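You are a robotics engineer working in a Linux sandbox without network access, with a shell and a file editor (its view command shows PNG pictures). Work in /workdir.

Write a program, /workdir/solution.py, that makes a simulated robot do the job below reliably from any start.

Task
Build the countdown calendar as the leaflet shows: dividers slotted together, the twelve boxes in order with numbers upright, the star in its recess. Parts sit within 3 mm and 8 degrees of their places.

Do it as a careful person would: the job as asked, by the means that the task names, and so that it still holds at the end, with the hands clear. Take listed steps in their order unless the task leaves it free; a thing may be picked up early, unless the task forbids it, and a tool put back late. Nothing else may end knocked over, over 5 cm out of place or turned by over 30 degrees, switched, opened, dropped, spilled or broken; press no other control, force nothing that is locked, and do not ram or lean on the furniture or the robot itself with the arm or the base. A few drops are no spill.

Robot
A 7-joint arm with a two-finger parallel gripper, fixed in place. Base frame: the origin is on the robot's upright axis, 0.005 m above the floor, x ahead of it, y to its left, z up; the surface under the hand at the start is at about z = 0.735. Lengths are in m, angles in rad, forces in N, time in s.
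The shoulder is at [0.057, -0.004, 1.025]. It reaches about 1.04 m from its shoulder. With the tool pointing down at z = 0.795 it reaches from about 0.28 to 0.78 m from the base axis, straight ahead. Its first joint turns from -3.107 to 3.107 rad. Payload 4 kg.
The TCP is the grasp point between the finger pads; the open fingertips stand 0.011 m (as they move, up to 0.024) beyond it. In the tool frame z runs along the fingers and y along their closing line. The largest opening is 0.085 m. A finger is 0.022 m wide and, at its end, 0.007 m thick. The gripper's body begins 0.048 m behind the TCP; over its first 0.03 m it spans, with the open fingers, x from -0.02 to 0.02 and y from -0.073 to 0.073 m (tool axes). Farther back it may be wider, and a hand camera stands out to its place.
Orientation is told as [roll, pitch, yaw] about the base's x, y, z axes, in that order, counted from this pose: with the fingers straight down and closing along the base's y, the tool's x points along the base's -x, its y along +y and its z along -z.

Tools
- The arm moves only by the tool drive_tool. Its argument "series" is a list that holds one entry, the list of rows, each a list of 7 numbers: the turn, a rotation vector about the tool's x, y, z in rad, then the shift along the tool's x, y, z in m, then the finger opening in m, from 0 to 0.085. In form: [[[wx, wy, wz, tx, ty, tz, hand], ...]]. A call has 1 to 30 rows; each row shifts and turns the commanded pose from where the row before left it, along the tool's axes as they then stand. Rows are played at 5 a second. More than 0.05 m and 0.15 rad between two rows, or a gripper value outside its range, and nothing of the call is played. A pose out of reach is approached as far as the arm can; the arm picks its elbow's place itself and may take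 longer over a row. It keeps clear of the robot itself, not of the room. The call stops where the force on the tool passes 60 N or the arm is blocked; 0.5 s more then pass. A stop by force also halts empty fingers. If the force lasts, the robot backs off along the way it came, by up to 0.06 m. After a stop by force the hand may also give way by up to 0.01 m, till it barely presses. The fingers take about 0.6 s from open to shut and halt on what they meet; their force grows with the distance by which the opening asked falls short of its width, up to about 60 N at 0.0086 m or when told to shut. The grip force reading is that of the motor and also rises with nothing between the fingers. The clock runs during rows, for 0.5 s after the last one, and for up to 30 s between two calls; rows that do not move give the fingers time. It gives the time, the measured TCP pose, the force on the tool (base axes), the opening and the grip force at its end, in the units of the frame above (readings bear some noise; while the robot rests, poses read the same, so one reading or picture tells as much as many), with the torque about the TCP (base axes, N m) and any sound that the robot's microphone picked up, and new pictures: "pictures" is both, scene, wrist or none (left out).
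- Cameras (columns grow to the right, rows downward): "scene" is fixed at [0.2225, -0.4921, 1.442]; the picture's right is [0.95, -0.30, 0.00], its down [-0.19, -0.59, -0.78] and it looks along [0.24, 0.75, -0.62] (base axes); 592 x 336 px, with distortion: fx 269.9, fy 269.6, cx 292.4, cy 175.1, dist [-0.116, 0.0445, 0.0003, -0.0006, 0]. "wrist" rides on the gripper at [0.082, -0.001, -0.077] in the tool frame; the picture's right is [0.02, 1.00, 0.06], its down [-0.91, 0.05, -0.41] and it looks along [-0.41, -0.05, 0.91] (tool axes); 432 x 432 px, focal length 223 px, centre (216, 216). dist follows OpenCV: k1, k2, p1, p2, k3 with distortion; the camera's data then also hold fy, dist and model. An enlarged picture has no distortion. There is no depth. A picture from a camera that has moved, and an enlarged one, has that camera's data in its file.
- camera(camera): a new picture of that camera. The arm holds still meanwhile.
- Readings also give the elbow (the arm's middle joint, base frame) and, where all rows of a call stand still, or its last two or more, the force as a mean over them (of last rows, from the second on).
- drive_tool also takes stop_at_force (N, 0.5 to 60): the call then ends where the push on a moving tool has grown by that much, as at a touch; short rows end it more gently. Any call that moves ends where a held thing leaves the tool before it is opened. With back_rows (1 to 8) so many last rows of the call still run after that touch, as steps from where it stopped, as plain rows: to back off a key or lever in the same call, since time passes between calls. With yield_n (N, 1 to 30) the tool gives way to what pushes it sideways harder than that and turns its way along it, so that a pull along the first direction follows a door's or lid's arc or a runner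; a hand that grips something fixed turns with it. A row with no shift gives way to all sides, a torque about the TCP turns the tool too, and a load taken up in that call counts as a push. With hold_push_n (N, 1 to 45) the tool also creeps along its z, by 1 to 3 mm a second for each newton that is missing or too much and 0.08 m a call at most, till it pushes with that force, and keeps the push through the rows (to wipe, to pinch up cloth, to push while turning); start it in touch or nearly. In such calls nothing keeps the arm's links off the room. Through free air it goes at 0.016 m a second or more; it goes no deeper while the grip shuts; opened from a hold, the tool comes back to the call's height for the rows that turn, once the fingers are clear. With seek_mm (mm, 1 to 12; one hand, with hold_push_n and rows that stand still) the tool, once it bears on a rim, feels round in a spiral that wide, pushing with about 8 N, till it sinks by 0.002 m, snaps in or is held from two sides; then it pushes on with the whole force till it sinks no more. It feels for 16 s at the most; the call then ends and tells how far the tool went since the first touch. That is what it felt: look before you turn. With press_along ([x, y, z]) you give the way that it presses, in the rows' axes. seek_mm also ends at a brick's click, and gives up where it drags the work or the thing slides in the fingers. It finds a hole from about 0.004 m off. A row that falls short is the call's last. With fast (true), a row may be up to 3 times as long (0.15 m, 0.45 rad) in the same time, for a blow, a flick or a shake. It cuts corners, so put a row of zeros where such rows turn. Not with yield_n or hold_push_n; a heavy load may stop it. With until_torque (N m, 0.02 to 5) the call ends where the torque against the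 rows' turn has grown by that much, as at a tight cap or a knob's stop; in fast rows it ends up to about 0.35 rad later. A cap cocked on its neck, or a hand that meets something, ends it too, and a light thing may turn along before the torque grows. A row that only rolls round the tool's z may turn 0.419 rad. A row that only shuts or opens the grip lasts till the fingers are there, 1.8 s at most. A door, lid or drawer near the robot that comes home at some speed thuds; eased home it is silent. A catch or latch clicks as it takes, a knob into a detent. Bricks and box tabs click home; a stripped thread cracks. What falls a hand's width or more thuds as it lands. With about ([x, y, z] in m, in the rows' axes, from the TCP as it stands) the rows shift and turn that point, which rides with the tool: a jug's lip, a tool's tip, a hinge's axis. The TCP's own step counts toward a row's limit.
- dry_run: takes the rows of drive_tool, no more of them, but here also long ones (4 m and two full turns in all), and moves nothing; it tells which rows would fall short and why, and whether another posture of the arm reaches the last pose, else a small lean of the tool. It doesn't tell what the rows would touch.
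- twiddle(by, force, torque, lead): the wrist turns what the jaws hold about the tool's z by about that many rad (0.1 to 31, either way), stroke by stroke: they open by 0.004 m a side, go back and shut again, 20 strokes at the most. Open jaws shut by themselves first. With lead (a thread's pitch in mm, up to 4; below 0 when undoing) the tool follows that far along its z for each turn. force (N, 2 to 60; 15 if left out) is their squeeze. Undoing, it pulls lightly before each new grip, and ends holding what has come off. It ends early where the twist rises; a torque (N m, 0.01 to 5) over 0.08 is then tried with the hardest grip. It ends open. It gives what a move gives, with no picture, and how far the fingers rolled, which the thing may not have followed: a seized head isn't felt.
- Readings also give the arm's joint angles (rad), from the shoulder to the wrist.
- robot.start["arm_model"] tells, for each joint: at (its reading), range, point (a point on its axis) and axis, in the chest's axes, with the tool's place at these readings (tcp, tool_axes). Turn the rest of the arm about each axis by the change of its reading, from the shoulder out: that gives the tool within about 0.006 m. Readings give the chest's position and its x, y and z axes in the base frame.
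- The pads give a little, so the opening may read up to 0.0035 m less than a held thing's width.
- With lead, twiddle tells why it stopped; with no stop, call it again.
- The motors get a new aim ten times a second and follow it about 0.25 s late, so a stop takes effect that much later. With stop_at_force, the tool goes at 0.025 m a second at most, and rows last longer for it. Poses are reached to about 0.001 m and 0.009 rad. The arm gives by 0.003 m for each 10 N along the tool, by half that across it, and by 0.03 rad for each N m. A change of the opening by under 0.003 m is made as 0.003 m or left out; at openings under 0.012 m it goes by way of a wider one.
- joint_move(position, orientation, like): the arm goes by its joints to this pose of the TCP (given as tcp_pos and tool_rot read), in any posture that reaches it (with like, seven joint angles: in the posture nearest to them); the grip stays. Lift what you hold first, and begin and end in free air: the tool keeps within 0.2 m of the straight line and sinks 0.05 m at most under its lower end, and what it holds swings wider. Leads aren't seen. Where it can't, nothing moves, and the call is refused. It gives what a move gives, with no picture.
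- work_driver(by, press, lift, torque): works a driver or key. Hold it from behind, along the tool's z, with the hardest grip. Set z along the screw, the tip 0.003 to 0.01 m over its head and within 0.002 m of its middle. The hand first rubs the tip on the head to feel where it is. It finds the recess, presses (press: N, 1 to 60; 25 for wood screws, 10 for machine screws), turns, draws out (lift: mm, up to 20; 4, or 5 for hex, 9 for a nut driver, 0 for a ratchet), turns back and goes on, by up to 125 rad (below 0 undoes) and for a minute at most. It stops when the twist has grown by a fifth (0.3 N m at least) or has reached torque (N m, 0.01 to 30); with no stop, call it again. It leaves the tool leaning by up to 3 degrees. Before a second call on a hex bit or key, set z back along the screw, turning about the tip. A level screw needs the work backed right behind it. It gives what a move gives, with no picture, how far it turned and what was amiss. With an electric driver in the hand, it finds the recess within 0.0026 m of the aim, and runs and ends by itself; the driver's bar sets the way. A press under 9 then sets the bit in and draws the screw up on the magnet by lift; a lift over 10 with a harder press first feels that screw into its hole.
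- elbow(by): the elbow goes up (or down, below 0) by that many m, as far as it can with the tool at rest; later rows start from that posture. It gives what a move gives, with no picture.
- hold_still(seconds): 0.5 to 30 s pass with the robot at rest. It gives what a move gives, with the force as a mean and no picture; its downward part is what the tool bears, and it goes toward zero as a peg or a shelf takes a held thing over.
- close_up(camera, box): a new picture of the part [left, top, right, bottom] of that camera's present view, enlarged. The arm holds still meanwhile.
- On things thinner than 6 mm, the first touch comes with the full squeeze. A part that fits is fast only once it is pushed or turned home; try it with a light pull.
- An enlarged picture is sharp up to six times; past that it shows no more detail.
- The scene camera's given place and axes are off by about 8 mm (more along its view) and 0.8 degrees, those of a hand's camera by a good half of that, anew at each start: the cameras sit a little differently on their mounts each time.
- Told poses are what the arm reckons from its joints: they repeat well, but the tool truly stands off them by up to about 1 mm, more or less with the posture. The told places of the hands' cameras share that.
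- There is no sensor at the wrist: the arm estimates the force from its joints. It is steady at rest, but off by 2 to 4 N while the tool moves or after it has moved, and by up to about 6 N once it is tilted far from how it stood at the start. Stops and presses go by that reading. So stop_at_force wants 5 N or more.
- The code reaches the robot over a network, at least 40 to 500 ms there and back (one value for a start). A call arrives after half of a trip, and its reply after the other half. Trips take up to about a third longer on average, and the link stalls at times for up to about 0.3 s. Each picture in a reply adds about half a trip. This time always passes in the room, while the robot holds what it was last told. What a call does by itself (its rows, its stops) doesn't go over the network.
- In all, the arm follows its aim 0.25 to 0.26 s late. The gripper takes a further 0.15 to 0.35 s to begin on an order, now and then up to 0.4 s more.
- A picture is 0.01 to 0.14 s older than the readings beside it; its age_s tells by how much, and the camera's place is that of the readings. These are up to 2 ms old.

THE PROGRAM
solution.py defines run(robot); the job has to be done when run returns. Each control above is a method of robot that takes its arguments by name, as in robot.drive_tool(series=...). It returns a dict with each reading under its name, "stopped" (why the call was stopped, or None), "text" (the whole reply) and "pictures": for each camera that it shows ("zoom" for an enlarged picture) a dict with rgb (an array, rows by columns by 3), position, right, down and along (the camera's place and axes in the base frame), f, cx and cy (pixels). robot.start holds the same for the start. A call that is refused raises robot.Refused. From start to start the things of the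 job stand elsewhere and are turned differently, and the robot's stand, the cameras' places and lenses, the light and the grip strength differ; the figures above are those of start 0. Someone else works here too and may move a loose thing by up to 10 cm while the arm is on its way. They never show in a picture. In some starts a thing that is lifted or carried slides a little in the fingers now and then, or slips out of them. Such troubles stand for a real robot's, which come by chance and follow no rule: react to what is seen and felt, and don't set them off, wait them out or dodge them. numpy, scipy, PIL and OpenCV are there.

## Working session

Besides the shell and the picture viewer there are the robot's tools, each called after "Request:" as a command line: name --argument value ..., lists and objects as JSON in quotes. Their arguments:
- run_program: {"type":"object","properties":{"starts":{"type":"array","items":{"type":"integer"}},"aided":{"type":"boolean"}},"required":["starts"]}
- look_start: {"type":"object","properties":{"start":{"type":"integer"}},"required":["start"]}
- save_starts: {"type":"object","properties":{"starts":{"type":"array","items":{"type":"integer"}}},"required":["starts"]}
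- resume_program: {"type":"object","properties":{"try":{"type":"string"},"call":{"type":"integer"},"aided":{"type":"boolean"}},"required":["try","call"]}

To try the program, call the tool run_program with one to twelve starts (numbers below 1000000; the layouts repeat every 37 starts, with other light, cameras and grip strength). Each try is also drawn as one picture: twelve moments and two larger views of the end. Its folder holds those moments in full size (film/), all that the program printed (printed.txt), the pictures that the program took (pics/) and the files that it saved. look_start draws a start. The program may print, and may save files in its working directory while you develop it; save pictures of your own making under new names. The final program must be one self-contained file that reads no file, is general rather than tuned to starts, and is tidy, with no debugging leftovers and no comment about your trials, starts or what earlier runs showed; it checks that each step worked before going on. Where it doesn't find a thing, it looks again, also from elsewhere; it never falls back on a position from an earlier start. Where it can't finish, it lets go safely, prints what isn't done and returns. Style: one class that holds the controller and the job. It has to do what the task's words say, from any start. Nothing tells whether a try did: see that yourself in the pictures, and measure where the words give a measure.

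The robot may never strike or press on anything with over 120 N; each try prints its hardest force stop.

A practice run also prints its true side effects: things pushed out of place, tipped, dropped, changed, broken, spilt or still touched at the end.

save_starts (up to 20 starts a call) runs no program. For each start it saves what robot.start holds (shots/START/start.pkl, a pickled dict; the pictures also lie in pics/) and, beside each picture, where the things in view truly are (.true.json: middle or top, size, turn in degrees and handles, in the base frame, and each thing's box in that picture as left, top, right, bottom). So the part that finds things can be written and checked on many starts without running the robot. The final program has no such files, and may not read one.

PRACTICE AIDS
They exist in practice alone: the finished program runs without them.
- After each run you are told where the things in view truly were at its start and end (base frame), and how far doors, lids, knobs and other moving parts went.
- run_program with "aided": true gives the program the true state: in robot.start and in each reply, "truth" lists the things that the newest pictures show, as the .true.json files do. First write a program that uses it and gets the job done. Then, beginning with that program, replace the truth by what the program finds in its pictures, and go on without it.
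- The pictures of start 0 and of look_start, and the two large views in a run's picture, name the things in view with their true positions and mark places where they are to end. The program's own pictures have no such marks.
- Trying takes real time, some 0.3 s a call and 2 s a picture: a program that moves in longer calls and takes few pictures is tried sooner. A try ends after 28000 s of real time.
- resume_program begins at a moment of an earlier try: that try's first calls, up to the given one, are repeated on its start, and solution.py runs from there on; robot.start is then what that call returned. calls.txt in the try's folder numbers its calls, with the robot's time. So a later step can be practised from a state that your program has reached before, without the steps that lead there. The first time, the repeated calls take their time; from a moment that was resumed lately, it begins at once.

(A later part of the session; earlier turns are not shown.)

View /workdir/view/m.png

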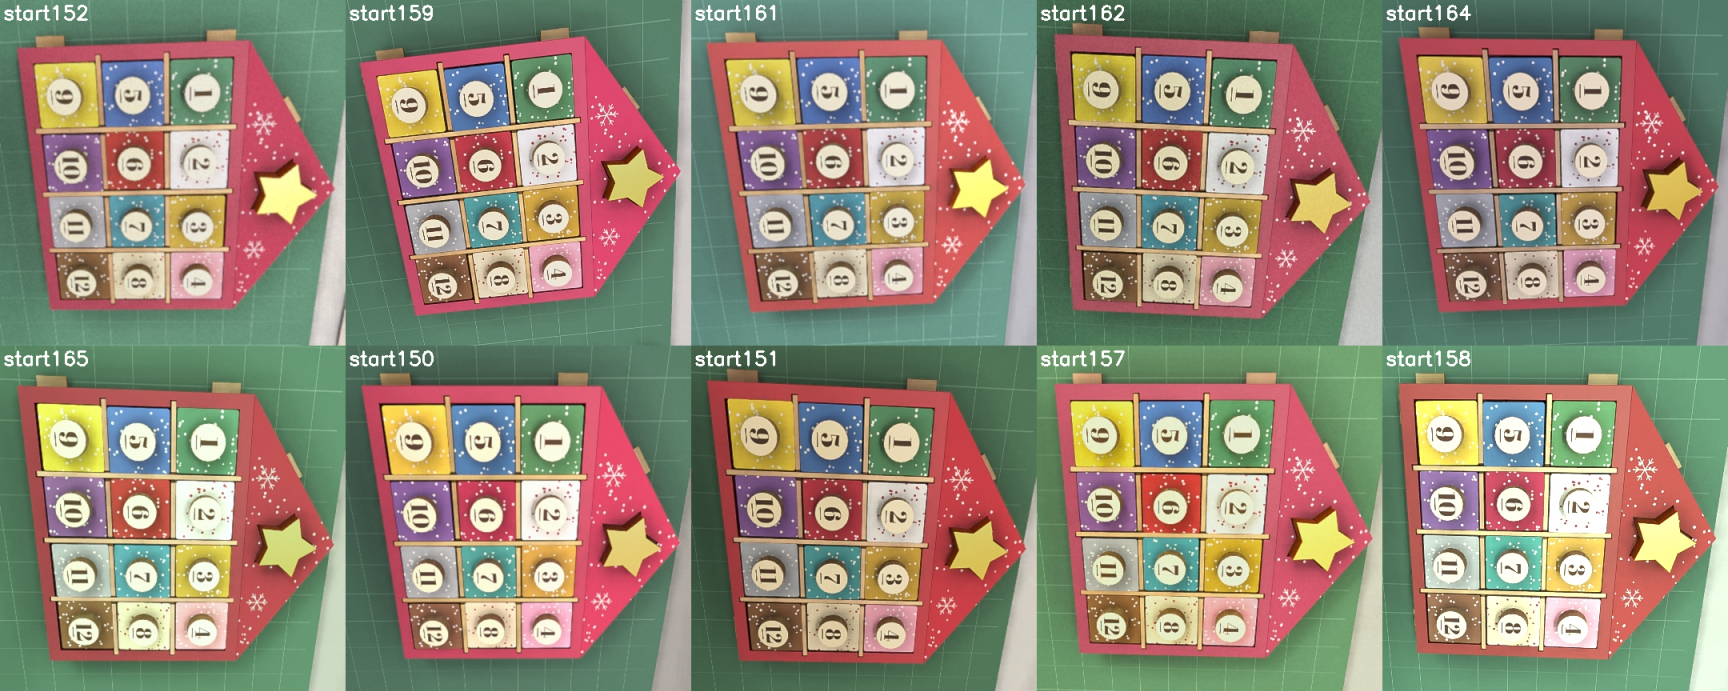

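```bash
cd /workdir && wc -l src/*.py && cat dev/build.sh && cat src/a_head.py src/b_geometry.py
```

```text
  130 src/a_head.py
  199 src/b_geometry.py
  159 src/c_vision.py
  238 src/d_parts.py
  251 src/e_control.py
  261 src/f_find.py
  430 src/g_job.py
 1668 total
#!/bin/bash
# build.sh            -> final (no DEV lines);  build.sh dev [extra.py] -> with hook
cd /workdir
if [ "$1" = dev ]; then cat src/*.py dev/hook.py $2 > solution.py; else cat src/*.py | grep -v '#DEV' > solution.py; fi
cat src/*.py dev/hook.py > dev/sol.py
python3 -c "import ast;ast.parse(open('solution.py').read())" && wc -l solution.py
"""Builds the countdown calendar: long dividers, short dividers, boxes 1 to 12, star.

Poses are 4 x 4 matrices in the base frame. Every part's own frame lies in the middle of
its top face, with z up. Sizes are those of a kit of scale 1; the scale is measured.
"""
from collections import namedtuple
from contextlib import suppress
from functools import cache
from itertools import combinations, product
from types import SimpleNamespace

import cv2
import numpy as np
from numpy.lib.stride_tricks import sliding_window_view
from scipy.ndimage import gaussian_filter1d, median_filter, minimum_filter
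from scipy.optimize import least_squares
from scipy.spatial.transform import Rotation

MM = 0.001
UP = np.array([0.0, 0.0, 1.0])

# The robot.
DOWN = np.diag([-1.0, 1.0, -1.0, 1.0])
SHOULDER = np.array([0.06, 0.0, 1.025])
WRIST = 0.3095
EASY_REACH = 0.72
FULL_REACH = 0.726
UTMOST_REACH = 0.731
OPEN = 0.085
TABLE_GUESS = 0.74
# The outermost points of the camera, the knuckles and the wrist, in the tool's axes.
HAND = np.array([*product([0.1], [-0.045, 0.045], [-0.075]),
                 *product([-0.02, 0.02], [-0.07, 0.07], [-0.05]),
                 *product([-0.047, 0.047], [-0.047, 0.047], [-0.12])])

# The kit. The tray's x runs along its rows and its y towards the gable.
PITCH = 44 * MM
TRAY_INNER = (86.7 * MM, 64.7 * MM)
TRAY_OUTER = (95.7 * MM, 73.7 * MM)
TRAY_APEX = 139.8 * MM
TRAY_HEIGHT = 34 * MM
RECESS_Y = 100.7 * MM
RECESS_RADII = (23.6 * MM, 13.5 * MM)
RECESS_DEPTH = 5 * MM
STAR_RADII = (22 * MM, 12.5 * MM)
STAR_HEIGHT = 18 * MM
BOX_HALF = 19.78 * MM
BOX_ROUNDING = 0.982
BOX_HEIGHT = 42 * MM
KNOB_RADIUS = 10.95 * MM
KNOB_HEIGHT = 12 * MM
DIVIDER_LENGTH = {"long": 180 * MM, "short": 136 * MM}
DIVIDER_SLOTS = {"long": (-PITCH, 0.0, PITCH), "short": (-PITCH / 2, PITCH / 2)}
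SLOT_WIDTH = 3.6 * MM
SLOT_MOUTH = 6.3 * MM
DIVIDER_HEIGHT = 30 * MM
DIVIDER_THICKNESS = 3 * MM
MAT_THICKNESS = 6 * MM
HOLDER_HEIGHT = 9.5 * MM

# For each kind of part: its height, how deep it sits in the tray, how many turns of it look
# alike, how wide it is between the fingers, how far they reach down its sides and by how much
# they squeeze it. The boxes are light cartons, which a hard grip would crush.
Kind = namedtuple("Kind", "height sunk symmetry width bite squeeze")
KINDS = {
    "long": Kind(DIVIDER_HEIGHT, DIVIDER_HEIGHT, 2, DIVIDER_THICKNESS, 17 * MM, 3 * MM),
    "short": Kind(DIVIDER_HEIGHT, DIVIDER_HEIGHT, 2, DIVIDER_THICKNESS, 17 * MM, 3 * MM),
    "box": Kind(BOX_HEIGHT, BOX_HEIGHT - KNOB_HEIGHT, 1, 2 * KNOB_RADIUS, 9.7 * MM, 3 * MM),
    "star": Kind(STAR_HEIGHT, RECESS_DEPTH, 5, 39.2 * MM, 10.5 * MM, 4 * MM),
}
# A divider that lies flat is taken by its long edges and laid on the gable, with its top edge
# overhanging the cells. One with room under an edge is scooped up by that edge, with a hand
# that leans far enough to get a finger under it.
FLAT = Kind(DIVIDER_THICKNESS, 0.0, 1, DIVIDER_HEIGHT, DIVIDER_THICKNESS, 5 * MM)
SCOOP = Kind(DIVIDER_HEIGHT, 0.0, 2, DIVIDER_THICKNESS, 8.5 * MM, 3 * MM)
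OVERHANG = 9.5 * MM
SCOOP_LEAN = 0.87

# The numbers on the knobs, a character to the millimetre, from bare to full ink.
INK = ".-+o#"
NUMBERS = """
......--++....... ......-----...... ......-----...... ........---......
......-o##-...... .....+o-.o#+..... .....+o--oo+..... .......-o#o......
.......o##-...... ....-##-.+#o-.... ....-#o-.o#o..... .......-o#o......
.......o#o-...... .....o#-.+##-.... ....-oo-.o#o..... ......--o#o......
.......o##-...... .....--..o#o..... .....--.-oo-..... ......-.o#o......
.......o##-...... ........-oo-..... .......-+o-...... .....-..o#o......
.......o#o-...... ........+o-...... ........-oo+..... .....-..o#o......
.......o##-...... .......++...-.... .........+##-.... ....-...o#o.-....
.......o##-...... ......+-...--.... ....-oo..+##+.... ....----o#o--....
.......o##-...... .....+oooooo-.... ....-#o-.+##-.... ........o#o--....
.......o##-...... .....o######-.... ....-o+..+#+..... ........o#o......
......--++-...... .....+++++++..... .....----+-...... .......-+++-.....
................. ................. ................. .................
.....-------..... .....-------..... .....-------..... .....-------.....
....---------.... ....---------.... ....---------.... ....---------....

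.....---......... .......----...... .....-------..... ......-----......
.....+##ooo+..... ......+o-.+o-.... .....+######-.... .....+o+.+o+.....
.....-+o###-..... .....+#+..o#+.... .....+#ooooo-.... ....-##-.+##-....
.....-..--+...... ....-##+..oo-.... .....+-...-+..... ....+##-.-##-....
.....-........... ....+##-.-+-..... ..........+-..... ....-o#-.+#o-....
.....---+o+...... ....+##+-+oo-.... .........++...... .....-o+-+o-.....
.........o#+..... ....+##-.-##+.... ........+o....... .....+o+-+o+.....
.........o##-.... ....+##-..o#o.... .......-o+....... ....+#o-.-##+....
....-oo-.o##-.... ....+##-..o#o.... ......-oo-....... ....o#o..-o#o....
....-#o-.o#o..... ....-##-.-##+.... ......+#o........ ....+#o-.-##+....
....-o+.-oo-..... .....+#+.-oo-.... ......+#o........ ....-oo-.-oo-....
.....----+-...... ......-----...... .......++........ .....-+---+-.....
................. ................. ................. .................
.....-------..... .....-------..... .....-------..... .....-------.....
....---------.... ....---------.... ....---------.... ....---------....

......-----...... ..-+-.....----... ...--+-...--+-... ..--+-...-----...
.....+o+.+o+..... .-o#o...-o+.-o+.. ...-o#o...+##+... ..-o#o..-o-.+#+..
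....+##-.-##-.... ..o#o..-o#-..o#+. ....o#o...+##+... ..-##o..o#+.-##-.
....o##-.-##+.... ..o#o..+##-..+#o- ....o#o...+##+... ...o#o..+#+.-##-.
....o##-.-##o.... ..o#o..+##-..+##- ....o#o...+##+... ..-o#o...-..+#o-.
....+##-.-##o.... ..o#o..o##-..+##+ ....o#o...+##+... ..-o#o......oo-..
....-o#-.+##o.... ..o#o..o##-..+##+ ....o#o...+##+... ..-o#o.....+o-...
.....-++--##+.... ..o#o..+##-..+##- ....o#o...+##+... ..-##o....-+...-.
....-o+..-##-.... ..o#o..+##-..+##- ....o#o...+##+... ..-o#o...--...-+.
....+#o..+#o..... ..o#o..-o#-..+#o. ....o#o...-##+... ..-##o..+oooooo+.
....-#+..oo-..... ..o#o...+o+..oo-. ...-o#o...+##+... ..-##o..o######+.
.....----+-...... .-+++-...------.. ...-+++-.--++-... ..-+++-.-++++++-.
................. ................. ................. .................
.....-------..... .....-------..... .....-------..... .....-------.....
....---------.... ....---------.... ....---------.... ....---------....
"""


# ---------------------------------------------------------------- geometry

def shift(x, y, z):
    pose = np.eye(4)
    pose[:3, 3] = x, y, z
    return pose


def turn(x, y, z):
    pose = np.eye(4)
    pose[:3, :3] = cv2.Rodrigues(np.array([x, y, z], float))[0]
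    return pose


def level(point, yaw):
    return shift(*point) @ turn(0, 0, yaw)


def raised(pose, height):
    return shift(0, 0, height) @ pose


def turned_about(pose, point, rotvec):
    return shift(*point) @ turn(*rotvec) @ shift(*-np.asarray(point)) @ pose


def inverse(pose):
    return np.linalg.inv(pose)


def place(pose, points):
    return np.asarray(points, float) @ pose[:3, :3].T + pose[:3, 3]


def origin(pose):
    return pose[:3, 3].copy()


def rotvec(pose):
    return Rotation.from_matrix(pose[:3, :3]).as_rotvec()


def norm(vector):
    return np.linalg.norm(vector, axis=-1)


def unit(vector):
    return vector / np.maximum(norm(vector), 1e-12)[..., None]


def wrap(angle, period=2 * np.pi):
    return (angle + period / 2) % period - period / 2


def tilt_of(pose):
    """The level rotation vector that takes the vertical to the pose's z."""
    return unit(np.cross(UP, pose[:3, 2])) * np.arccos(np.clip(pose[2, 2], -1, 1))


def tipped(pose):
    return pose[2, 2] < 0.95


def on_face(pose):
    """Whether a divider in that pose lies or leans on one of its faces."""
    return abs(pose[2, 1]) > 0.3


def yaw_of(pose):
    flat = turn(*-tilt_of(pose)) @ pose
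    return np.arctan2(flat[1, 0], flat[0, 0])


def wrist_of(tool):
    """The wrist's centre, from the shoulder."""
    return place(tool, [0, 0, -WRIST]) - SHOULDER


def bearing(vector):
    return np.arctan2(vector[1], vector[0])


def twist_of(tool):
    """About how far the last joint stands from the middle of its range."""
    return wrap(yaw_of(tool @ DOWN) - bearing(wrist_of(tool)) + np.pi)


def leaned(tool, pivot, reach=EASY_REACH):
    """The tool pose, leaned about the pivot no more than the arm's reach demands."""
    axis = unit(np.cross(wrist_of(tool), UP))
    for angle in np.arange(0, 0.9, 0.01):
        pose = turned_about(tool, pivot, axis * angle)
        if norm(wrist_of(pose)) <= reach:
            break
    return pose


def drawn_in(tool):
    """The tool pose, shifted towards the shoulder no more than the arm's reach demands."""
    wrist = wrist_of(tool)
    return shift(*unit(wrist) * min(0, UTMOST_REACH - norm(wrist))) @ tool


def sideways(yaw, point, twist=0.0):
    """Of this yaw of the hand and its opposite, the one nearer to that twist at a point."""
    middle = bearing(point - SHOULDER) - np.pi + twist
    return middle + wrap(yaw - middle, np.pi)


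def fingertip(gap):
    """How far the fingertips stand beyond the TCP; they swing on links of 57 mm."""
    return np.sqrt(0.057 ** 2 - (gap / 2 - 0.006) ** 2) - 0.033


# ---------------------------------------------------------------- shapes
# A shape is a list of flat outlines, each running anticlockwise round its face.

def rectangle(half_x, half_y, z=0.0):
    return np.array([[-half_x, -half_y, z], [half_x, -half_y, z],
                     [half_x, half_y, z], [-half_x, half_y, z]])


def ring(radii, corners):
    angle = np.pi / 2 + np.arange(corners) * 2 * np.pi / corners
    radius = np.resize(radii, corners)
    return np.stack([radius * np.cos(angle), radius * np.sin(angle), 0 * angle], 1)


def prism(top, height):
    foot = top - UP * height
    sides = [np.array([top[i], top[i - 1], foot[i - 1], foot[i]]) for i in range(len(top))]
    return [top, foot[::-1], *sides]


def tray_outlines():
    """The rim's outline, then its two holes."""
    house = np.insert(rectangle(*TRAY_OUTER), 3, [0, TRAY_APEX, 0], axis=0)
    return [house, rectangle(*TRAY_INNER)[::-1], ring(RECESS_RADII, 10)[::-1] + [0, RECESS_Y, 0]]


def outlines(kind):
    if kind == "tray":
        return tray_outlines()
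    if kind == "star":
        return prism(ring(STAR_RADII, 10), STAR_HEIGHT)[:2]
    if kind == "box":
        lid = rectangle(BOX_HALF, BOX_HALF, -KNOB_HEIGHT)
        return [ring(KNOB_RADIUS, 36), *prism(lid, BOX_HEIGHT - KNOB_HEIGHT)]
    half = DIVIDER_LENGTH[kind] / 2
    mouths = [slot + side * SLOT_MOUTH / 2
              for slot in DIVIDER_SLOTS[kind] for side in (-1, 1) if kind == "long"]
    tops = [rectangle((b - a) / 2, DIVIDER_THICKNESS / 2) + [(a + b) / 2, 0, 0]
            for a, b in np.reshape([-half, *mouths, half], (-1, 2))]
    return tops + prism(rectangle(half, DIVIDER_THICKNESS / 2), DIVIDER_HEIGHT)[1:]


def slotted_faces(kind):
    """The two faces of a divider; a long one is slotted from above, a short one from below."""
    half, rise = DIVIDER_LENGTH[kind] / 2, DIVIDER_HEIGHT / 2
    flank = np.array([(SLOT_MOUTH / 2, rise), (SLOT_WIDTH / 2, rise - 3 * MM), (SLOT_WIDTH / 2, 0)])
    slot = np.vstack([flank, flank[::-1] * [-1, 1]])
    profile = np.vstack([rectangle(half, rise)[[3, 0, 1, 2], :2],
                         *(slot + [x, 0] for x in DIVIDER_SLOTS[kind][::-1])])
    x, z = profile.T if kind == "long" else -profile.T
    face = np.stack([x, 0 * x - DIVIDER_THICKNESS / 2, z - rise], 1)
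    return [face, face[::-1] * [1, -1, 1]]


def edge_model(kind, scale, fallen=False):
    """Points along a shape's edges, each with its edge's direction and a point on its face.

    The model of a fallen part has only its faces of one colour, and stresses their short edges.
    """
    spacing = {"tray": 4 * MM, "star": 2 * MM}.get(kind, 3 * MM)
    shape, rows = outlines(kind), []
    if fallen and kind != "star":
        shape = shape[1:] if kind == "box" else slotted_faces(kind)
    for face, corners in enumerate(shape):
        following = np.roll(corners, -1, axis=0)
        normal = unit(np.cross(corners, following).sum(0))
        if kind == "tray":
            face, normal = 0, UP
        for a, b in zip(corners, following):
            count = max(1, int(np.sqrt(norm(b - a) / MM) if fallen else norm(b - a) / spacing - 1))
            inward = np.cross(normal, unit(b - a))
            inward *= min(3.5 * MM, np.ptp(corners @ inward) / 2)
            if kind == "box" and a[2] != b[2]:
                a, b = np.array([a, b]) * [BOX_ROUNDING, BOX_ROUNDING, 1]
            for share in np.arange(1, count + 1) / (count + 1):
                point = (a + (b - a) * share) * scale
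                rows.append([*point, *point + inward, *unit(b - a), *normal, face])
    points, inside, along, normals, faces = np.split(np.array(rows), [3, 6, 9, 12], axis=1)
    return SimpleNamespace(points=points, inside=inside, along=along, normals=normals,
                           faces=faces[:, 0].astype(int))


def subset(model, keep):
    return SimpleNamespace(**{name: values[keep] for name, values in vars(model).items()})
```

```bash
cd /workdir && cat src/c_vision.py
```

```text
# ---------------------------------------------------------------- pictures
# A view has a picture (rgb), the camera's pose, f and centre, and the mask of its fingers.

Sighting = namedtuple("Sighting", "score pose")


def project(view, points, camera=None):
    camera = view.camera if camera is None else camera
    seen = (points - camera[:3, 3]) @ camera[:3, :3]
    return seen[..., :2] / np.maximum(seen[..., 2:], 1e-3) * view.f + view.centre


def sample(image, pixels):
    flat = (pixels.reshape(len(pixels), -1, 2) - 0.5).clip(-9, 9999).astype(np.float32)
    values = cv2.remap(image, flat, None, cv2.INTER_LINEAR, borderMode=cv2.BORDER_REPLICATE)
    return values.reshape(pixels.shape[:-1] + image.shape[2:])


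def shown(view, pixels, margin=2):
    """Which pixels lie in the picture and clear of the fingers."""
    size = np.array(view.rgb.shape[1::-1])
    inside = ((pixels > margin) & (pixels < size - margin)).all(-1)
    return inside & (sample(view.fingers, pixels) == 0)


def hide(view, points):
    """Marks what lies behind a body with these corners as not shown."""
    cv2.fillConvexPoly(view.fingers, cv2.convexHull(np.int32(project(view, points))), 255)


def grid(half_x, half_y, step):
    x, y = (np.arange(-round(half / step), round(half / step) + 1) * step
            for half in (half_x, half_y))
    return np.stack([*np.meshgrid(x, -y), np.zeros((len(y), len(x)))], -1)


def plan_view(view, points):
    """The picture's colours at a grid of points, and which of them it shows."""
    pixels = project(view, points)
    seen = shown(view, pixels)
    spacing = np.median(np.append(norm(np.diff(pixels, axis=1))[seen[:, 1:]], 1))
    smooth = cv2.GaussianBlur(view.rgb, (0, 0), np.clip(0.35 * spacing, 0.1, 4))
    return sample(smooth, pixels), seen


def stencil(shape, yaw, half, step):
    """A shape's outlines, turned and filled, on grid(half, half, step)."""
    middle = round(half / step)
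    image = np.zeros((2 * middle + 1,) * 2, np.uint8)
    corners = [place(turn(0, 0, yaw), outline)[:, :2] * [1, -1] / step + middle
               for outline in shape]
    cv2.fillPoly(image, [np.int32(c * 16) for c in corners], 255, cv2.LINE_AA, 4)
    return image.astype(np.float32) / 255


def tint(rgb, weights):
    """A colour contrast that hardly depends on the brightness."""
    return (np.log(rgb + 12) @ np.float32(weights)).astype(np.float32)


def hue(rgb):
    """Colours with most of their brightness taken out."""
    logs = np.log(rgb + 25)
    return logs - 0.7 * logs.mean(-1, keepdims=True)


def colours_at(views, points):
    """The hues of the points, in all views that show them."""
    pixels = [project(view, points) for view in views]
    return np.concatenate([hue(sample(view.rgb, at))[shown(view, at)]
                           for view, at in zip(views, pixels)])


def find_edges(view, model, pose, span):
    """Looks across each visible edge of the model, span pixels either way."""
    points = place(pose, model.points)
    pixels = project(view, points)
    along = unit(project(view, place(pose, model.points + model.along * 1e-4)) - pixels)
    facing = (unit(origin(view.camera) - points) * (model.normals @ pose[:3, :3].T)).sum(1)
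    index = np.flatnonzero((facing > 0.2) & shown(view, pixels, 4))
    if len(index) < 8:
        return None
    pixels, along, faces = pixels[index], along[index], model.faces[index]
    outward = along[:, ::-1] * [-1, 1]
    offsets = np.arange(-span - 4, span + 4.01, 0.5)
    lines = pixels[:, None] + outward[:, None] * offsets[:, None]
    colours = np.mean([sample(view.rgb, lines + k * along[:, None]) for k in (-1.5, 0, 1.5)], 0)
    slope = 2 * norm(gaussian_filter1d(colours, 1.5, axis=1, order=1))
    merit = np.sqrt(slope)
    inner = (offsets > -4 - span / 2) & (offsets < -1)
    for face in set(faces):
        own = colours[faces == face]
        usual = np.median(own[:, inner], axis=(0, 1))
        merit[faces == face] *= np.roll(1 / (1 + (norm(own - usual) / 30) ** 2), 4, axis=1)
    merit *= (slope >= np.roll(slope, 1, 1)) & (slope > np.roll(slope, -1, 1))
    merit *= (abs(offsets) <= span) * (1 - 0.3 * (offsets / span) ** 2) * shown(view, lines)
    best, row = merit.argmax(1), np.arange(len(index))
    before, peak, after = (slope[row, best + k] for k in (-1, 0, 1))
    offset = offsets[best] + 0.25 * (before - after) / np.minimum(before - 2 * peak + after, -1e-6)
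    good = (merit[row, best] > 0.5) & (peak > 3)
    return SimpleNamespace(view=view, sought=index, index=index[good], outward=outward[good],
                           pixels=(pixels + outward * offset[:, None])[good])


def edge_errors(edges, points, camera=None):
    miss = project(edges.view, points[edges.index], camera) - edges.pixels
    return (miss * edges.outward).sum(1)


def fit(views, model, pose, slack, within, frame=None):
    """Moves a model onto the edges of the pictures.

    slack is the doubt about the given pose (three shifts and three turns, in its own axes or in
    those of frame) and within how far off its edges are sought. The score is the share of the
    edges that were met.
    """
    def moved(x):
        change = x * slack
        return frame @ shift(*change[:3]) @ turn(*change[3:]) @ inverse(frame) @ pose

    def errors(x):
        points = place(moved(x), model.points)
        return np.concatenate([edge_errors(edges, points) for edges in found])

    frame = pose if frame is None else frame
    slack, x = np.array(slack), np.zeros(6)
    density = np.mean([view.f / norm(origin(view.camera) - origin(pose)) for view in views])
    close = max(0.8, 0.25 * MM * density)
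    for span in np.maximum(within * density * np.array([1, 0.7, 0.4, 0.2, 0]), 2.5 * close):
        found = [find_edges(view, model, moved(x), span) for view in views]
        found = [edges for edges in found if edges and len(edges.index)]
        if not found:
            return SimpleNamespace(pose=pose, score=0.0, edges=[], met=np.zeros(0, int))
        for width in span * np.array([1, 0.5, 0.3, 0.2, 0.2]):
            miss = errors(x)
            slopes = np.stack([errors(x + step) - miss for step in np.eye(6) * 0.01], 1) / 0.01
            weighted = slopes.T / (1 + (miss / width) ** 2) / close ** 2
            x = x - np.linalg.solve(weighted @ slopes + np.eye(6), weighted @ miss + x)
    met = np.concatenate([edges.index for edges in found])[abs(errors(x)) < close]
    score = len(met) / sum(len(edges.sought) for edges in found)
    return SimpleNamespace(pose=moved(x), score=score, edges=found, met=met)


def spot_tray(view, middle, half, yaws, scale):
    """The best match of the tray's red rim round a point: its likeness and pose."""
    step = 3 * MM
    points = grid(half, half, step) + [middle[0], middle[1], TABLE_GUESS + TRAY_HEIGHT]
    rgb, seen = plan_view(view, points)
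    red = np.clip((tint(rgb, [1, -1.5, 0.5]) - 0.3) * 4, 0, 1) * seen
    eye, best = origin(view.camera), (0.0, None)
    for yaw, size in product(yaws, np.arange(0.82, 1.15, 0.04)):
        rim = stencil([size * outline for outline in tray_outlines()], yaw, 0.18, step)
        pattern = rim - cv2.GaussianBlur(rim, (0, 0), 5)
        match = cv2.filter2D(red, -1, pattern / (pattern * rim).sum())
        at = np.unravel_index(match.argmax(), match.shape)
        if match[at] > best[0]:
            best = (match[at], level(eye + (points[at] - eye) * scale / size, yaw))
    return best
```

```bash
cd /workdir && cat src/d_parts.py src/e_control.py
```

```text
@cache
def number_patterns():
    """The knob's disc as a mask, and every number in it at every sixth degree."""
    words = np.array([[INK.index(c) for c in word] for word in NUMBERS.split()], np.float32)
    inks = words.reshape(3, 15, 4, 17).transpose(0, 2, 1, 3).reshape(12, 15, 17)
    disc = norm(grid(10, 10, 1)) < 9.6
    patterns = np.array([
        cv2.warpAffine(np.pad(-ink, ((4, 2), (2, 2))),
                       cv2.getRotationMatrix2D((10, 10), degrees, 1), (21, 21))[disc]
        for ink in inks for degrees in range(0, 360, 6)])
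    return disc, unit(patterns - patterns.mean(1, keepdims=True))


def number_match(patches):
    """The likeness of each patch to each number at each turn."""
    contrast = patches / np.maximum(patches.mean(1, keepdims=True), 1) - 1
    contrast /= np.maximum(norm(contrast), 1.5)[:, None]
    return (contrast @ number_patterns()[1].T).reshape(-1, 12, 60)


def best_of(sightings):
    return max(filter(None, sightings), key=lambda sighting: sighting.score, default=None)


def best_apart(sightings, distance):
    """The best sightings, no two of them closer together than the distance."""
    kept = []
    for one in sorted(sightings, key=lambda sighting: -sighting.score):
        if all(norm(one.pose[:2, 3] - other.pose[:2, 3]) > distance for other in kept):
            kept.append(one)
    return kept


def spot_boxes(view, plane, half, scale):
    """The numbered knobs that lie in a plane, no farther than half from its middle."""
    disc = number_patterns()[0]
    points = grid(half + 10 * MM, half + 10 * MM, MM * scale)
    rgb, seen = plan_view(view, place(plane, points))
    grey = rgb.mean(-1)
    radius = norm(grid(10, 10, 1))
    inner, rim = (np.float32(zone / zone.sum()) for zone in (radius < 6.5, disc & (radius > 8.2)))
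    likely = cv2.filter2D(grey, -1, inner) < 0.92 * cv2.filter2D(grey, -1, rim)
    likely &= cv2.erode(np.uint8(seen & (cv2.blur(grey, (9, 9)) > 50)), np.uint8(disc)) > 0
    likely = likely[10:-10, 10:-10]
    match = number_match(sliding_window_view(grey, disc.shape)[likely][:, disc]).max(1)
    sightings = [Sighting(row.max(), plane @ level(point, row.argmax() * np.pi / 30))
                 for row, point in zip(match, points[10:-10, 10:-10][likely]) if row.max() > 0.75]
    return best_apart(sightings, 25 * MM)


def read_number(view, pose, scale):
    """Reads a box whose pose is known but for quarter turns: likeness, number and true pose."""
    spots = grid(10, 10, 1)[number_patterns()[0]] + grid(0.5, 0.5, 0.25).reshape(-1, 1, 3)
    match = number_match(plan_view(view, place(pose, spots * MM * scale))[0].mean(-1))
    match = match.max(0)[:, ::15]
    number, quarters = np.unravel_index(match.argmax(), match.shape)
    return match.max(), int(number) + 1, pose @ turn(0, 0, quarters * np.pi / 2)


def spot_star(view, plane, half, scale):
    """The best match of the star's golden top in a plane."""
    points = place(plane, grid(half + 25 * MM, half + 25 * MM, MM * scale))
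    rgb, seen = plan_view(view, points)
    gold = np.maximum(np.minimum(rgb[..., 0], 1.3 * rgb[..., 1]) - rgb[..., 2], 0) * seen
    sightings = []
    for yaw in np.radians(np.arange(0, 72, 6)):
        top = stencil([ring(STAR_RADII, 10)], yaw, 24 * MM, MM)
        zone = cv2.dilate(top, np.ones((7, 7)))
        zone /= zone.sum()
        top -= (top * zone).sum()
        spread = cv2.filter2D(gold ** 2, -1, zone) - cv2.filter2D(gold, -1, zone) ** 2
        match = cv2.filter2D(gold, -1, top * zone)
        match /= np.sqrt(np.maximum(spread, 200) * (top ** 2 * zone).sum())
        at = np.unravel_index(match.argmax(), match.shape)
        pose = shift(*points[at] - origin(plane)) @ plane @ turn(0, 0, yaw)
        sightings.append(Sighting(match[at], pose))
    return [best_of(sightings)]


def wood(rgb):
    """How far the colours are those of bare wood, from 0 to 1."""
    red, green, blue = np.moveaxis(rgb + 5, -1, 0)
    return np.clip((red / green - 0.85) * 8, 0, 1) * np.clip((green / blue - 1.05) * 8, 0, 1)


def spot_dividers(views, plane, half, length):
    """Bright strips of wood of that length, on which all views agree in a plane."""
    step = 1.5 * MM
    points = place(plane, grid(half + length / 2, half + length / 2, step))
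    plans = [plan_view(view, points) for view in views]
    agreed = np.min([np.where(seen, wood(rgb) * (rgb[..., 1] + 5) / 200, 9)
                     for rgb, seen in plans], 0)
    agreed *= np.sum([seen for _, seen in plans], 0) >= min(2, len(views))
    middle, piece = len(agreed) // 2, length / step / 5
    sightings = []
    for degrees in range(180):
        warp = cv2.getRotationMatrix2D((middle, middle), -degrees, 1)
        image = cv2.warpAffine(agreed, warp, agreed.shape)
        flanks = [np.roll(image, side, 0) for side in (-2, 2)]
        ridge = np.clip(image - 0.7 * np.maximum(*flanks) - 0.3 * np.minimum(*flanks), -0.2, 0.5)
        pieces, beyond = cv2.blur(ridge, (int(piece), 1)), cv2.blur(ridge.clip(0), (5, 1))
        along = [np.roll(pieces, round(k * piece), 1) for k in range(-2, 3)]
        match = np.min(along, 0) + np.mean(along, 0)
        for side in (-1, 1):
            match -= 0.4 * np.roll(beyond, side * round(2.5 * piece + 3), 1)
        peaks = (match > 0.15) & (match == cv2.dilate(match, np.ones((5, 41))))
        for row, column in np.argwhere(peaks):
            pose = turn(0, 0, np.radians(degrees)) @ shift(
                (column - middle) * step, (middle - row) * step, 0)
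            sightings.append(Sighting(match[row, column], plane @ pose))
    return best_apart(sightings, 6 * MM)


def spot_sloping(views, plane, half, length):
    """Strips of wood near a plane that two views agree on, though they may slope."""
    strips = [(origin(view.camera), spot_dividers([view], plane, half, length)[:12])
              for view in views]
    sightings = []
    for (eye, firsts), (other_eye, seconds) in combinations(strips, 2):
        for first, second in product(firsts, seconds):
            normal = np.cross(origin(second.pose) - other_eye, second.pose[:3, 0])
            rays = place(first.pose, [[-length / 2, 0, 0], [length / 2, 0, 0]]) - eye
            a, b = eye + rays * ((other_eye - eye) @ normal / (rays @ normal))[:, None]
            pitch = np.arcsin(unit(a - b)[2])
            if abs(pitch) < 0.5 and abs((a + b)[2] / 2 - plane[2, 3]) < 0.03:
                pose = level((a + b) / 2, bearing(b - a)) @ turn(0, pitch, 0)
                sightings.append(Sighting(first.score * second.score, pose))
    return sightings


def find_ends(views, pose, length, within, grain):
    """Slides a divider along itself to where the colours change at both of its ends.

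    Patches of less than about half the grain, which is in millimetres, are overlooked.
    """
    x = np.arange(-170, 171) * MM
    steps, weights = np.zeros(len(x)), np.full(len(x), 0.5)
    for view in views:
        eye = unit(place(inverse(pose), origin(view.camera)))
        side = np.sign(eye[1]) * DIVIDER_THICKNESS / 2
        lines = [(0, 0)] * int(eye[2] > 0.5)
        lines += [(side, -depth * MM) for depth, least in ((6, 0.15), (12, 0.1), (24, 0.6))
                  if abs(eye[1]) > least]
        for y, z in lines:
            pixels = project(view, place(pose, np.stack([x, y + 0 * x, z + 0 * x], 1)))
            colours = median_filter(hue(sample(view.rgb, pixels)), (grain, 1))
            seen = minimum_filter(shown(view, pixels), 11) * (1 if z else 3)
            steps += seen * np.tanh(25 * norm(gaussian_filter1d(colours, 1.2, axis=0, order=1)))
            weights += seen
    half = round(length / MM / 2)
    match = np.sqrt(np.roll(steps / weights, half) * np.roll(steps / weights, -half))
    match = gaussian_filter1d(match, 1) * (abs(x) < within)
    return Sighting(match.max(), pose @ shift(x[match.argmax()], 0, 0))


def on_divider(pose, part):
    """Whether a divider in that pose would run along the top edge of this part."""
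    off = abs(inverse(part.pose) @ pose)
    return (off[0, 3] < DIVIDER_LENGTH.get(part.kind, 0) / 2 and off[1, 3] < 7 * MM
            and off[1, 1] > 0.9)


def alike(part, other):
    return (part.kind, part.number) == (other.kind, other.number)


def name_of(part):
    return {"box": f"box {part.number}", "star": "star"}.get(part.kind, f"{part.kind} divider")


def clues(view, colour, blur):
    """For each pixel, how like the colour it is and which way the edges near it run."""
    smooth = cv2.GaussianBlur(view.rgb, (0, 0), 0.8)
    dx, dy = (cv2.Sobel(np.log(smooth + 40), -1, k, 1 - k) / 8 for k in (1, 0))
    xx, xy, yy = (dx * dx).sum(-1), (dx * dy).sum(-1), (dy * dy).sum(-1)
    edges = np.dstack([yy - xx, -2 * xy]) / (xx + yy + 0.05 ** 2)[..., None]
    edges = cv2.GaussianBlur(edges, (0, 0), blur) * max(1, blur / 1.5)
    like = 1 / (1 + (norm(hue(smooth) - colour) / 0.3) ** 4) / (1 + (xx + yy) / 0.06 ** 2)
    return np.float32(np.dstack([cv2.GaussianBlur(like, (0, 0), blur / 2), np.tanh(edges)]))


def rate(views, images, model, poses):
    """How well the model meets the clues of the views at each of many poses."""
    total, weight = 0.0, 0.0
    for view, image in zip(views, images):
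        seen = np.float32(inverse(view.camera) @ poses)
        axes, at = seen[:, :3, :3].transpose(0, 2, 1), seen[:, None, :3, 3]
        points, inside, along, normals = (
            np.float32(values) @ axes
            for values in (model.points, model.inside, model.along, model.normals))
        points, inside = points + at, inside + at
        facing = np.clip(-3 * (normals * points).sum(-1) / at[..., 2], 1e-6, 1)
        heading = along[..., :2] * points[..., 2:] - points[..., :2] * along[..., 2:]
        x, y = np.moveaxis(unit(heading), -1, 0)
        edge, face = (sample(image, p[..., :2] / p[..., 2:] * view.f + np.float32(view.centre))
                      for p in (points, inside))
        match = (x * x - y * y) * edge[..., 1] + 2 * x * y * edge[..., 2]
        total += (facing * face[..., 0] * (0.15 + match)).sum(1)
        weight += facing.sum(1)
    return total / weight


def spot_fallen(views, model, colour, centres, possible, random):
    """The likeliest poses, at any tilt, of a body of one colour near the given centres.

    Many random poses are jolted less and less, and the best of them are kept each time.
    possible tells from the body's points at each pose whether it can lie there.
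    """
    middle = (model.points.min(0) + model.points.max(0)) / 2
    model = subset(model, np.linspace(0, len(model.points) - 1, 90).astype(int))
    model.points, model.inside = model.points - middle, model.inside - middle
    levers = norm(np.cross(model.points[:, None], np.eye(3))).max(0)
    density = np.mean([view.f / norm(origin(view.camera) - centres.mean(0)) for view in views])
    odds = np.min([sample(clues(view, colour, 10 * MM * density), project(view, centres))[:, 0]
                   for view in views], 0).astype(float) ** 3 + 1e-12
    poses = np.tile(np.eye(4), (20000, 1, 1))
    poses[:, :3, 3] = random.choice(centres, len(poses), p=odds / odds.sum())
    steepest = 0.5 if levers[1] > 50 * MM else 0.8
    angles = random.uniform(-1, 1, (len(poses), 3)) * [np.pi, steepest, np.pi]
    poses[:, :3, :3] = Rotation.from_euler("xyz", angles).as_matrix()
    for step, count in zip(np.geomspace(5, 0.6, 14) * MM, np.geomspace(1000, 28, 14, dtype=int)):
        images = [clues(view, colour, max(0.7, 0.5 * step * density)) for view in views]
        free = possible(model.points @ poses[:, :3, :3].transpose(0, 2, 1) + poses[:, None, :3, 3])
        poses = poses[np.argsort(-rate(views, images, model, poses) - free)]
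        firsts = np.unique(np.round(poses[:, :3, 3] / (6 * MM)), axis=0, return_index=True)[1]
        tries = np.repeat(poses[np.sort(firsts)[:count]], 8000 // count, 0)
        jolts = random.normal(0, 0.6 * step, (len(tries), 6))
        jolts[::8000 // count] = 0
        tries[:, :3, 3] += jolts[:, :3] * [1, 1, 2]
        turns = Rotation.from_rotvec(1.5 * jolts[:, 3:] / levers).as_matrix()
        turns[3::4] *= [1, -1, -1]
        tries[:, :3, :3] = tries[:, :3, :3] @ turns
        scores = rate(views, images, model, tries).reshape(-1, 8000 // count)
        poses = tries.reshape(*scores.shape, 4, 4)[np.arange(len(scores)), scores.argmax(1)]
    return best_apart([Sighting(score, pose @ shift(*-middle))
                       for score, pose in zip(scores.max(1), poses)], 0)[:5]

class CalendarBuilder:
    """The controller and the job."""

    def __init__(self, robot):
        self.robot = robot
        self.read(robot.start)
        self.aim = self.tool
        self.gap = OPEN
        self.mount = inverse(self.tool) @ self.told_camera(robot.start["pictures"]["wrist"])
        self.mount_error = np.eye(4)
        self.scale = 0.96
        self.tray = None
        self.mat = None
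        self.models = {}
        self.bodies = {}
        self.steps = self.leaflet()
        self.loose = []
        self.placed = {}
        self.held = None
        self.slip = None
        self.misses = []
        self.random = np.random.default_rng(0)

    # ------------------------------------------------------------ moving

    def read(self, reply):
        self.reading = reply
        rotation = Rotation.from_euler("xyz", reply["tool_rot"]).as_rotvec()
        self.tool = shift(*reply["tcp_pos"]) @ turn(*rotation) @ DOWN

    def play(self, poses, **options):
        """Drives through the poses, one to a row. False if the rows were cut short."""
        for first in range(0, len(poses), 30):
            rows = []
            for pose in poses[first:first + 30]:
                step = inverse(self.aim) @ pose
                row = np.round([*rotvec(step), *origin(step), self.gap], 4)
                self.aim = self.aim @ shift(*row[3:6]) @ turn(*row[:3])
                rows.append(row.tolist())
            self.read(self.robot.drive_tool(series=[rows], **options))
            stopped = self.reading["stopped"] or ""
            cut_short = stopped or "out of reach" in self.reading["text"]
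            if cut_short:
                self.aim = self.tool
            if self.held and (self.reading["finger_gap"] < self.held.least_gap
                              or "left the tool" in stopped):
                row = np.argmin([norm(origin(pose) - origin(self.tool)) for pose in poses])
                self.held, self.slip = None, origin(poses[max(0, row - 1)] @ self.held.pose)
                raise RuntimeError("it slipped out of the fingers")
            if cut_short:
                return False
        return True

    def line(self, start, goal, step=0.045):
        """Poses from start to goal; the hand turns the way that its last joint allows."""
        a, b = start @ DOWN, goal @ DOWN
        joint = twist_of(start)
        if start is self.aim:
            joint = self.reading["joint angles"][6]
        swing = wrap(bearing(wrist_of(goal)) - bearing(wrist_of(start)))
        wanted = twist_of(goal) - joint + swing
        spin = wanted + wrap(yaw_of(b) - yaw_of(a) - wanted)
        if self.held:
            first, last = (tilt_of(turn(0, 0, -yaw_of(end)) @ end) for end in (a, b))
        else:
            first, last = tilt_of(a), tilt_of(b)
        way = origin(b) - origin(a)
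        count = int(max(norm(way) / step, (abs(spin) + norm(last - first)) / 0.145)) + 1
        poses = []
        for share in np.arange(1, count + 1) / count:
            lean, yaw = turn(*first + (last - first) * share), turn(0, 0, yaw_of(a) + spin * share)
            attitude = yaw @ lean if self.held else lean @ yaw
            poses.append(drawn_in(shift(*origin(a) + way * share) @ attitude @ DOWN))
        return poses

    def move(self, *goals, step=0.045):
        """Moves through free air by way of the goals and comes to rest. False if hindered."""
        poses = [self.aim]
        for goal in goals:
            poses += self.line(poses[-1], goal, step)
        for rows in (poses[1:] + poses[-1:], poses[-1:] * 4):
            if not self.play(rows):
                return False
            miss = inverse(self.aim) @ self.tool
            if norm(origin(miss)) < 5 * MM and norm(rotvec(miss)) < 0.04:
                self.aim = self.aim @ shift(*origin(miss) * 0.4) @ turn(*rotvec(miss) * 0.1)
                return True
            log("LATE", p6(miss), self.reading["force"])  #DEV
        return False

    def ease(self, goal, force=8, step=4 * MM):
        """Moves slowly down to the goal, or until it touches, and rests without pressing."""
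        self.play(self.line(self.aim, goal, step) + [drawn_in(goal)], stop_at_force=force)
        lag = self.tool[2, 3] - self.aim[2, 3]
        if lag > 0.8 * MM:
            self.play([raised(self.aim, lag)] * 2)

    def unwind(self):
        """Lifts the hand high and brings the arm back into its usual posture."""
        ahead = float(bearing(origin(self.tool)))
        point = place(turn(0, 0, ahead), [0.5, 0, SHOULDER[2]]).tolist()
        self.move(raised(self.aim, 0.08), level(point, yaw_of(self.tool @ DOWN)) @ DOWN)
        with suppress(self.robot.Refused):
            self.read(self.robot.joint_move(position=point, orientation=[0, 0, wrap(ahead - np.pi)],
                                            like=[ahead, 0.5, 0, 1.5, 0, 1.1, 0]))
        self.aim = self.tool
        log("UNWOUND", self.reading["joint angles"])  #DEV

    def travel(self, goal, *then):
        """Goes to the goal over everything that stands on the table, and on from there."""
        safe = TABLE_GUESS + 0.2 if self.tray is None else self.tray[2, 3] + 0.078
        for last_try in (False, False, True):
            bent_back = min(self.reading["joint angles"][1::2]) < 0
            if last_try or bent_back and not tipped(self.tool @ DOWN):
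                self.unwind()
            over = [raised(pose, safe - pose[2, 3])
                    for pose in (self.aim, goal) if pose[2, 3] < safe - 7 * MM]
            if self.move(*[leaned(pose, origin(pose), FULL_REACH) for pose in over], goal, *then):
                return
            log("SHORT", p6(goal @ DOWN), p6(self.tool @ DOWN), self.reading["joint angles"])  #DEV
        raise RuntimeError("the arm doesn't get to where it should")

    def grip(self, gap):
        """Opens or shuts the fingers and gives the opening that they reach."""
        self.gap = float(np.clip(gap, 0, OPEN))
        if not self.play([self.aim] * 2, stop_at_force=35):
            self.play([self.aim] * 2, stop_at_force=35)
        return self.reading["finger_gap"]

    # ------------------------------------------------------------ looking

    @staticmethod
    def told_camera(picture):
        camera = shift(*picture["position"])
        axes = np.stack([picture["right"], picture["down"], picture["along"]], 1)
        camera[:3, :3] = Rotation.from_matrix(axes).as_matrix()
        return camera

    def view_of(self, picture, on_hand=True):
        told = self.told_camera(picture)
        view = SimpleNamespace(
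            rgb=np.asarray(picture["rgb"], np.float32), f=picture["f"], told=told, camera=told,
            centre=np.array([picture["cx"], picture["cy"]]), tool=told @ inverse(self.mount),
            fingers=np.zeros(picture["rgb"].shape[:2], np.uint8))
        if on_hand:
            view.camera = told @ self.mount_error
            pad = self.reading["finger_gap"] / 2
            tip = fingertip(2 * pad)
            blocks = [(0.0115, pad - 0.0004, pad + 0.0075, tip + 0.0007, tip - 0.04),
                      (0.009, pad, pad + 0.015, tip - 0.003, tip - 0.04),
                      (0.016, pad - 0.001, pad + 0.034, tip - 0.035, tip - 0.055),
                      (0.021, 0.0, 0.075, -0.046, -0.06)]
            for half, inner, outer, low, high in blocks:
                for side in (-1, 1):
                    corners = [[x, side * y, z] for x in (-half, half)
                               for y in (inner, outer) for z in (low, high)]
                    hide(view, place(view.tool, corners))
        return view

    def picture(self, points=None, margin=0.0):
        """A view from the hand's camera: all of it, or enlarged round the points."""
        lens = self.robot.start["pictures"]["wrist"]
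        size = np.array(lens["rgb"].shape[1::-1])
        if points is not None:
            seen = place(inverse(self.tool @ self.mount @ self.mount_error), np.atleast_2d(points))
            zoom = lens["f"] / np.maximum(seen[:, 2:], 0.02)
            centre = [lens["cx"], lens["cy"]]
            low = np.clip(((seen[:, :2] - margin) * zoom + centre).min(0), 0, size)
            high = np.clip(((seen[:, :2] + margin) * zoom + centre).max(0), 0, size)
            side = int(max(*(high - low), size.min() / 6))
            if side < 0.95 * size.min():
                left, top = np.clip((low + high - side) / 2, 0, size - side).astype(int).tolist()
                reply = self.robot.close_up(camera="wrist", box=[left, top, left + side, top + side])
                return self.view_of(reply["pictures"]["zoom"])
        return self.view_of(self.robot.camera(camera="wrist")["pictures"]["wrist"])

    def viewpoint(self, point, distance, twist, tilt=0.0):
        """A tool pose that has the point that far under the camera, tilted across the arm."""
        outward = unit((point - SHOULDER) * [1, 1, 0])
        tool = turn(*outward * tilt) @ turn(0, 0, bearing(outward) - np.pi + twist) @ DOWN
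        target = origin(self.mount) + [-0.075, 0, distance]
        return leaned(shift(*point) @ tool @ shift(*-target), point)

    def look_down(self, point, distance, yaw):
        """Takes the camera over a point, with the hand open and turned to that yaw."""
        self.gap = OPEN
        self.travel(self.viewpoint(point, distance, wrap(yaw - bearing(point - SHOULDER) + np.pi)))

    # ------------------------------------------------------------ the tray

    def sight_tray(self, view, guess, yaws):
        likeness, pose = spot_tray(view, origin(guess), 0.25, yaws, self.scale)
        if likeness < 0.3:
            return None
        slack = [0.01, 0.01, 0.02, 0.01, 0.01, 0.1]
        found = fit([view], edge_model("tray", self.scale), pose, slack, 8 * MM)
        found = fit([view], edge_model("tray", self.scale), found.pose, slack, 4 * MM)
        return found if found.score > 0.55 else None

    def first_views(self):
        """Views in which to seek the tray: those at hand, then a sweep over the table."""
        yield self.view_of(self.robot.start["pictures"]["wrist"])
        height, width = self.robot.start["pictures"]["scene"]["rgb"].shape[:2]
        reply = self.robot.close_up(camera="scene", box=[0, 0, width, height])
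        yield self.view_of(reply["pictures"]["zoom"], on_hand=False)
        ahead = bearing(origin(self.tool))
        for angle in ahead + np.array([0, 0.5, 1, 0, -0.5, -1]):
            point = np.array([0.55 * np.cos(angle), 0.55 * np.sin(angle), TABLE_GUESS])
            self.travel(self.viewpoint(point, 0.4, np.pi / 2))
            yield self.picture()

    def find_tray(self):
        yaws = np.radians(np.arange(0, 360, 6))
        for view in self.first_views():
            likeness, guess = spot_tray(view, origin(self.tool), 0.7, yaws[::2], self.scale)
            if likeness > 0.35:
                self.travel(self.viewpoint(origin(guess), 0.36, np.pi / 2))
                found = self.sight_tray(self.picture(origin(guess), 0.18), guess, yaws)
                if found:
                    return found
        raise RuntimeError("the tray is nowhere to be seen")

    def calibrate(self):
        """Measures the tray's pose, the kit's scale and how the camera truly sits on the hand."""
        sights = [self.find_tray()]
        guess = level(origin(sights[0].pose), yaw_of(sights[0].pose))
        corners = place(guess, tray_outlines()[0])
        for twist, tilt in ((2.1, 0), (1.57, -0.45), (1.2, 0.5), (0, 0), (-1.2, -0.5), (-2.0, 0)):
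            self.travel(self.viewpoint(corners.mean(0), 0.24, twist, tilt))
            sights.append(self.sight_tray(self.picture(corners, 0.02), guess, [yaw_of(guess)]))
        found = [sight.edges[0] for sight in sights if sight]
        if len(found) < 5:
            raise RuntimeError("the tray can't be measured")
        model = edge_model("tray", 1.0)

        def errors(x):
            points = place(level(x[:3], x[3]), model.points * x[4])
            error = shift(*x[5:8]) @ turn(*x[8:])
            misses = [edge_errors(edges, points, edges.view.told @ error) for edges in found]
            return np.concatenate([*misses, x[5:] * 100])

        x = [*origin(guess), yaw_of(guess), self.scale, 0, 0, 0, 0, 0, 0]
        x = least_squares(errors, x, x_scale=MM).x
        x = least_squares(errors, x, loss="soft_l1", f_scale=0.7, x_scale=MM).x
        self.tray, self.scale = level(x[:3], x[3]), x[4]
        self.mount_error = shift(*x[5:8]) @ turn(*x[8:])
        self.mat = x[2] - TRAY_HEIGHT * self.scale
        log("calib", x, [s and round(s.score, 2) for s in sights], np.median(abs(errors(x))))  #DEV
        self.models = {kind: edge_model(kind, self.scale) for kind in ("tray", *KINDS)}
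        self.bodies = {kind: edge_model(kind, self.scale, fallen=True) for kind in KINDS}
```

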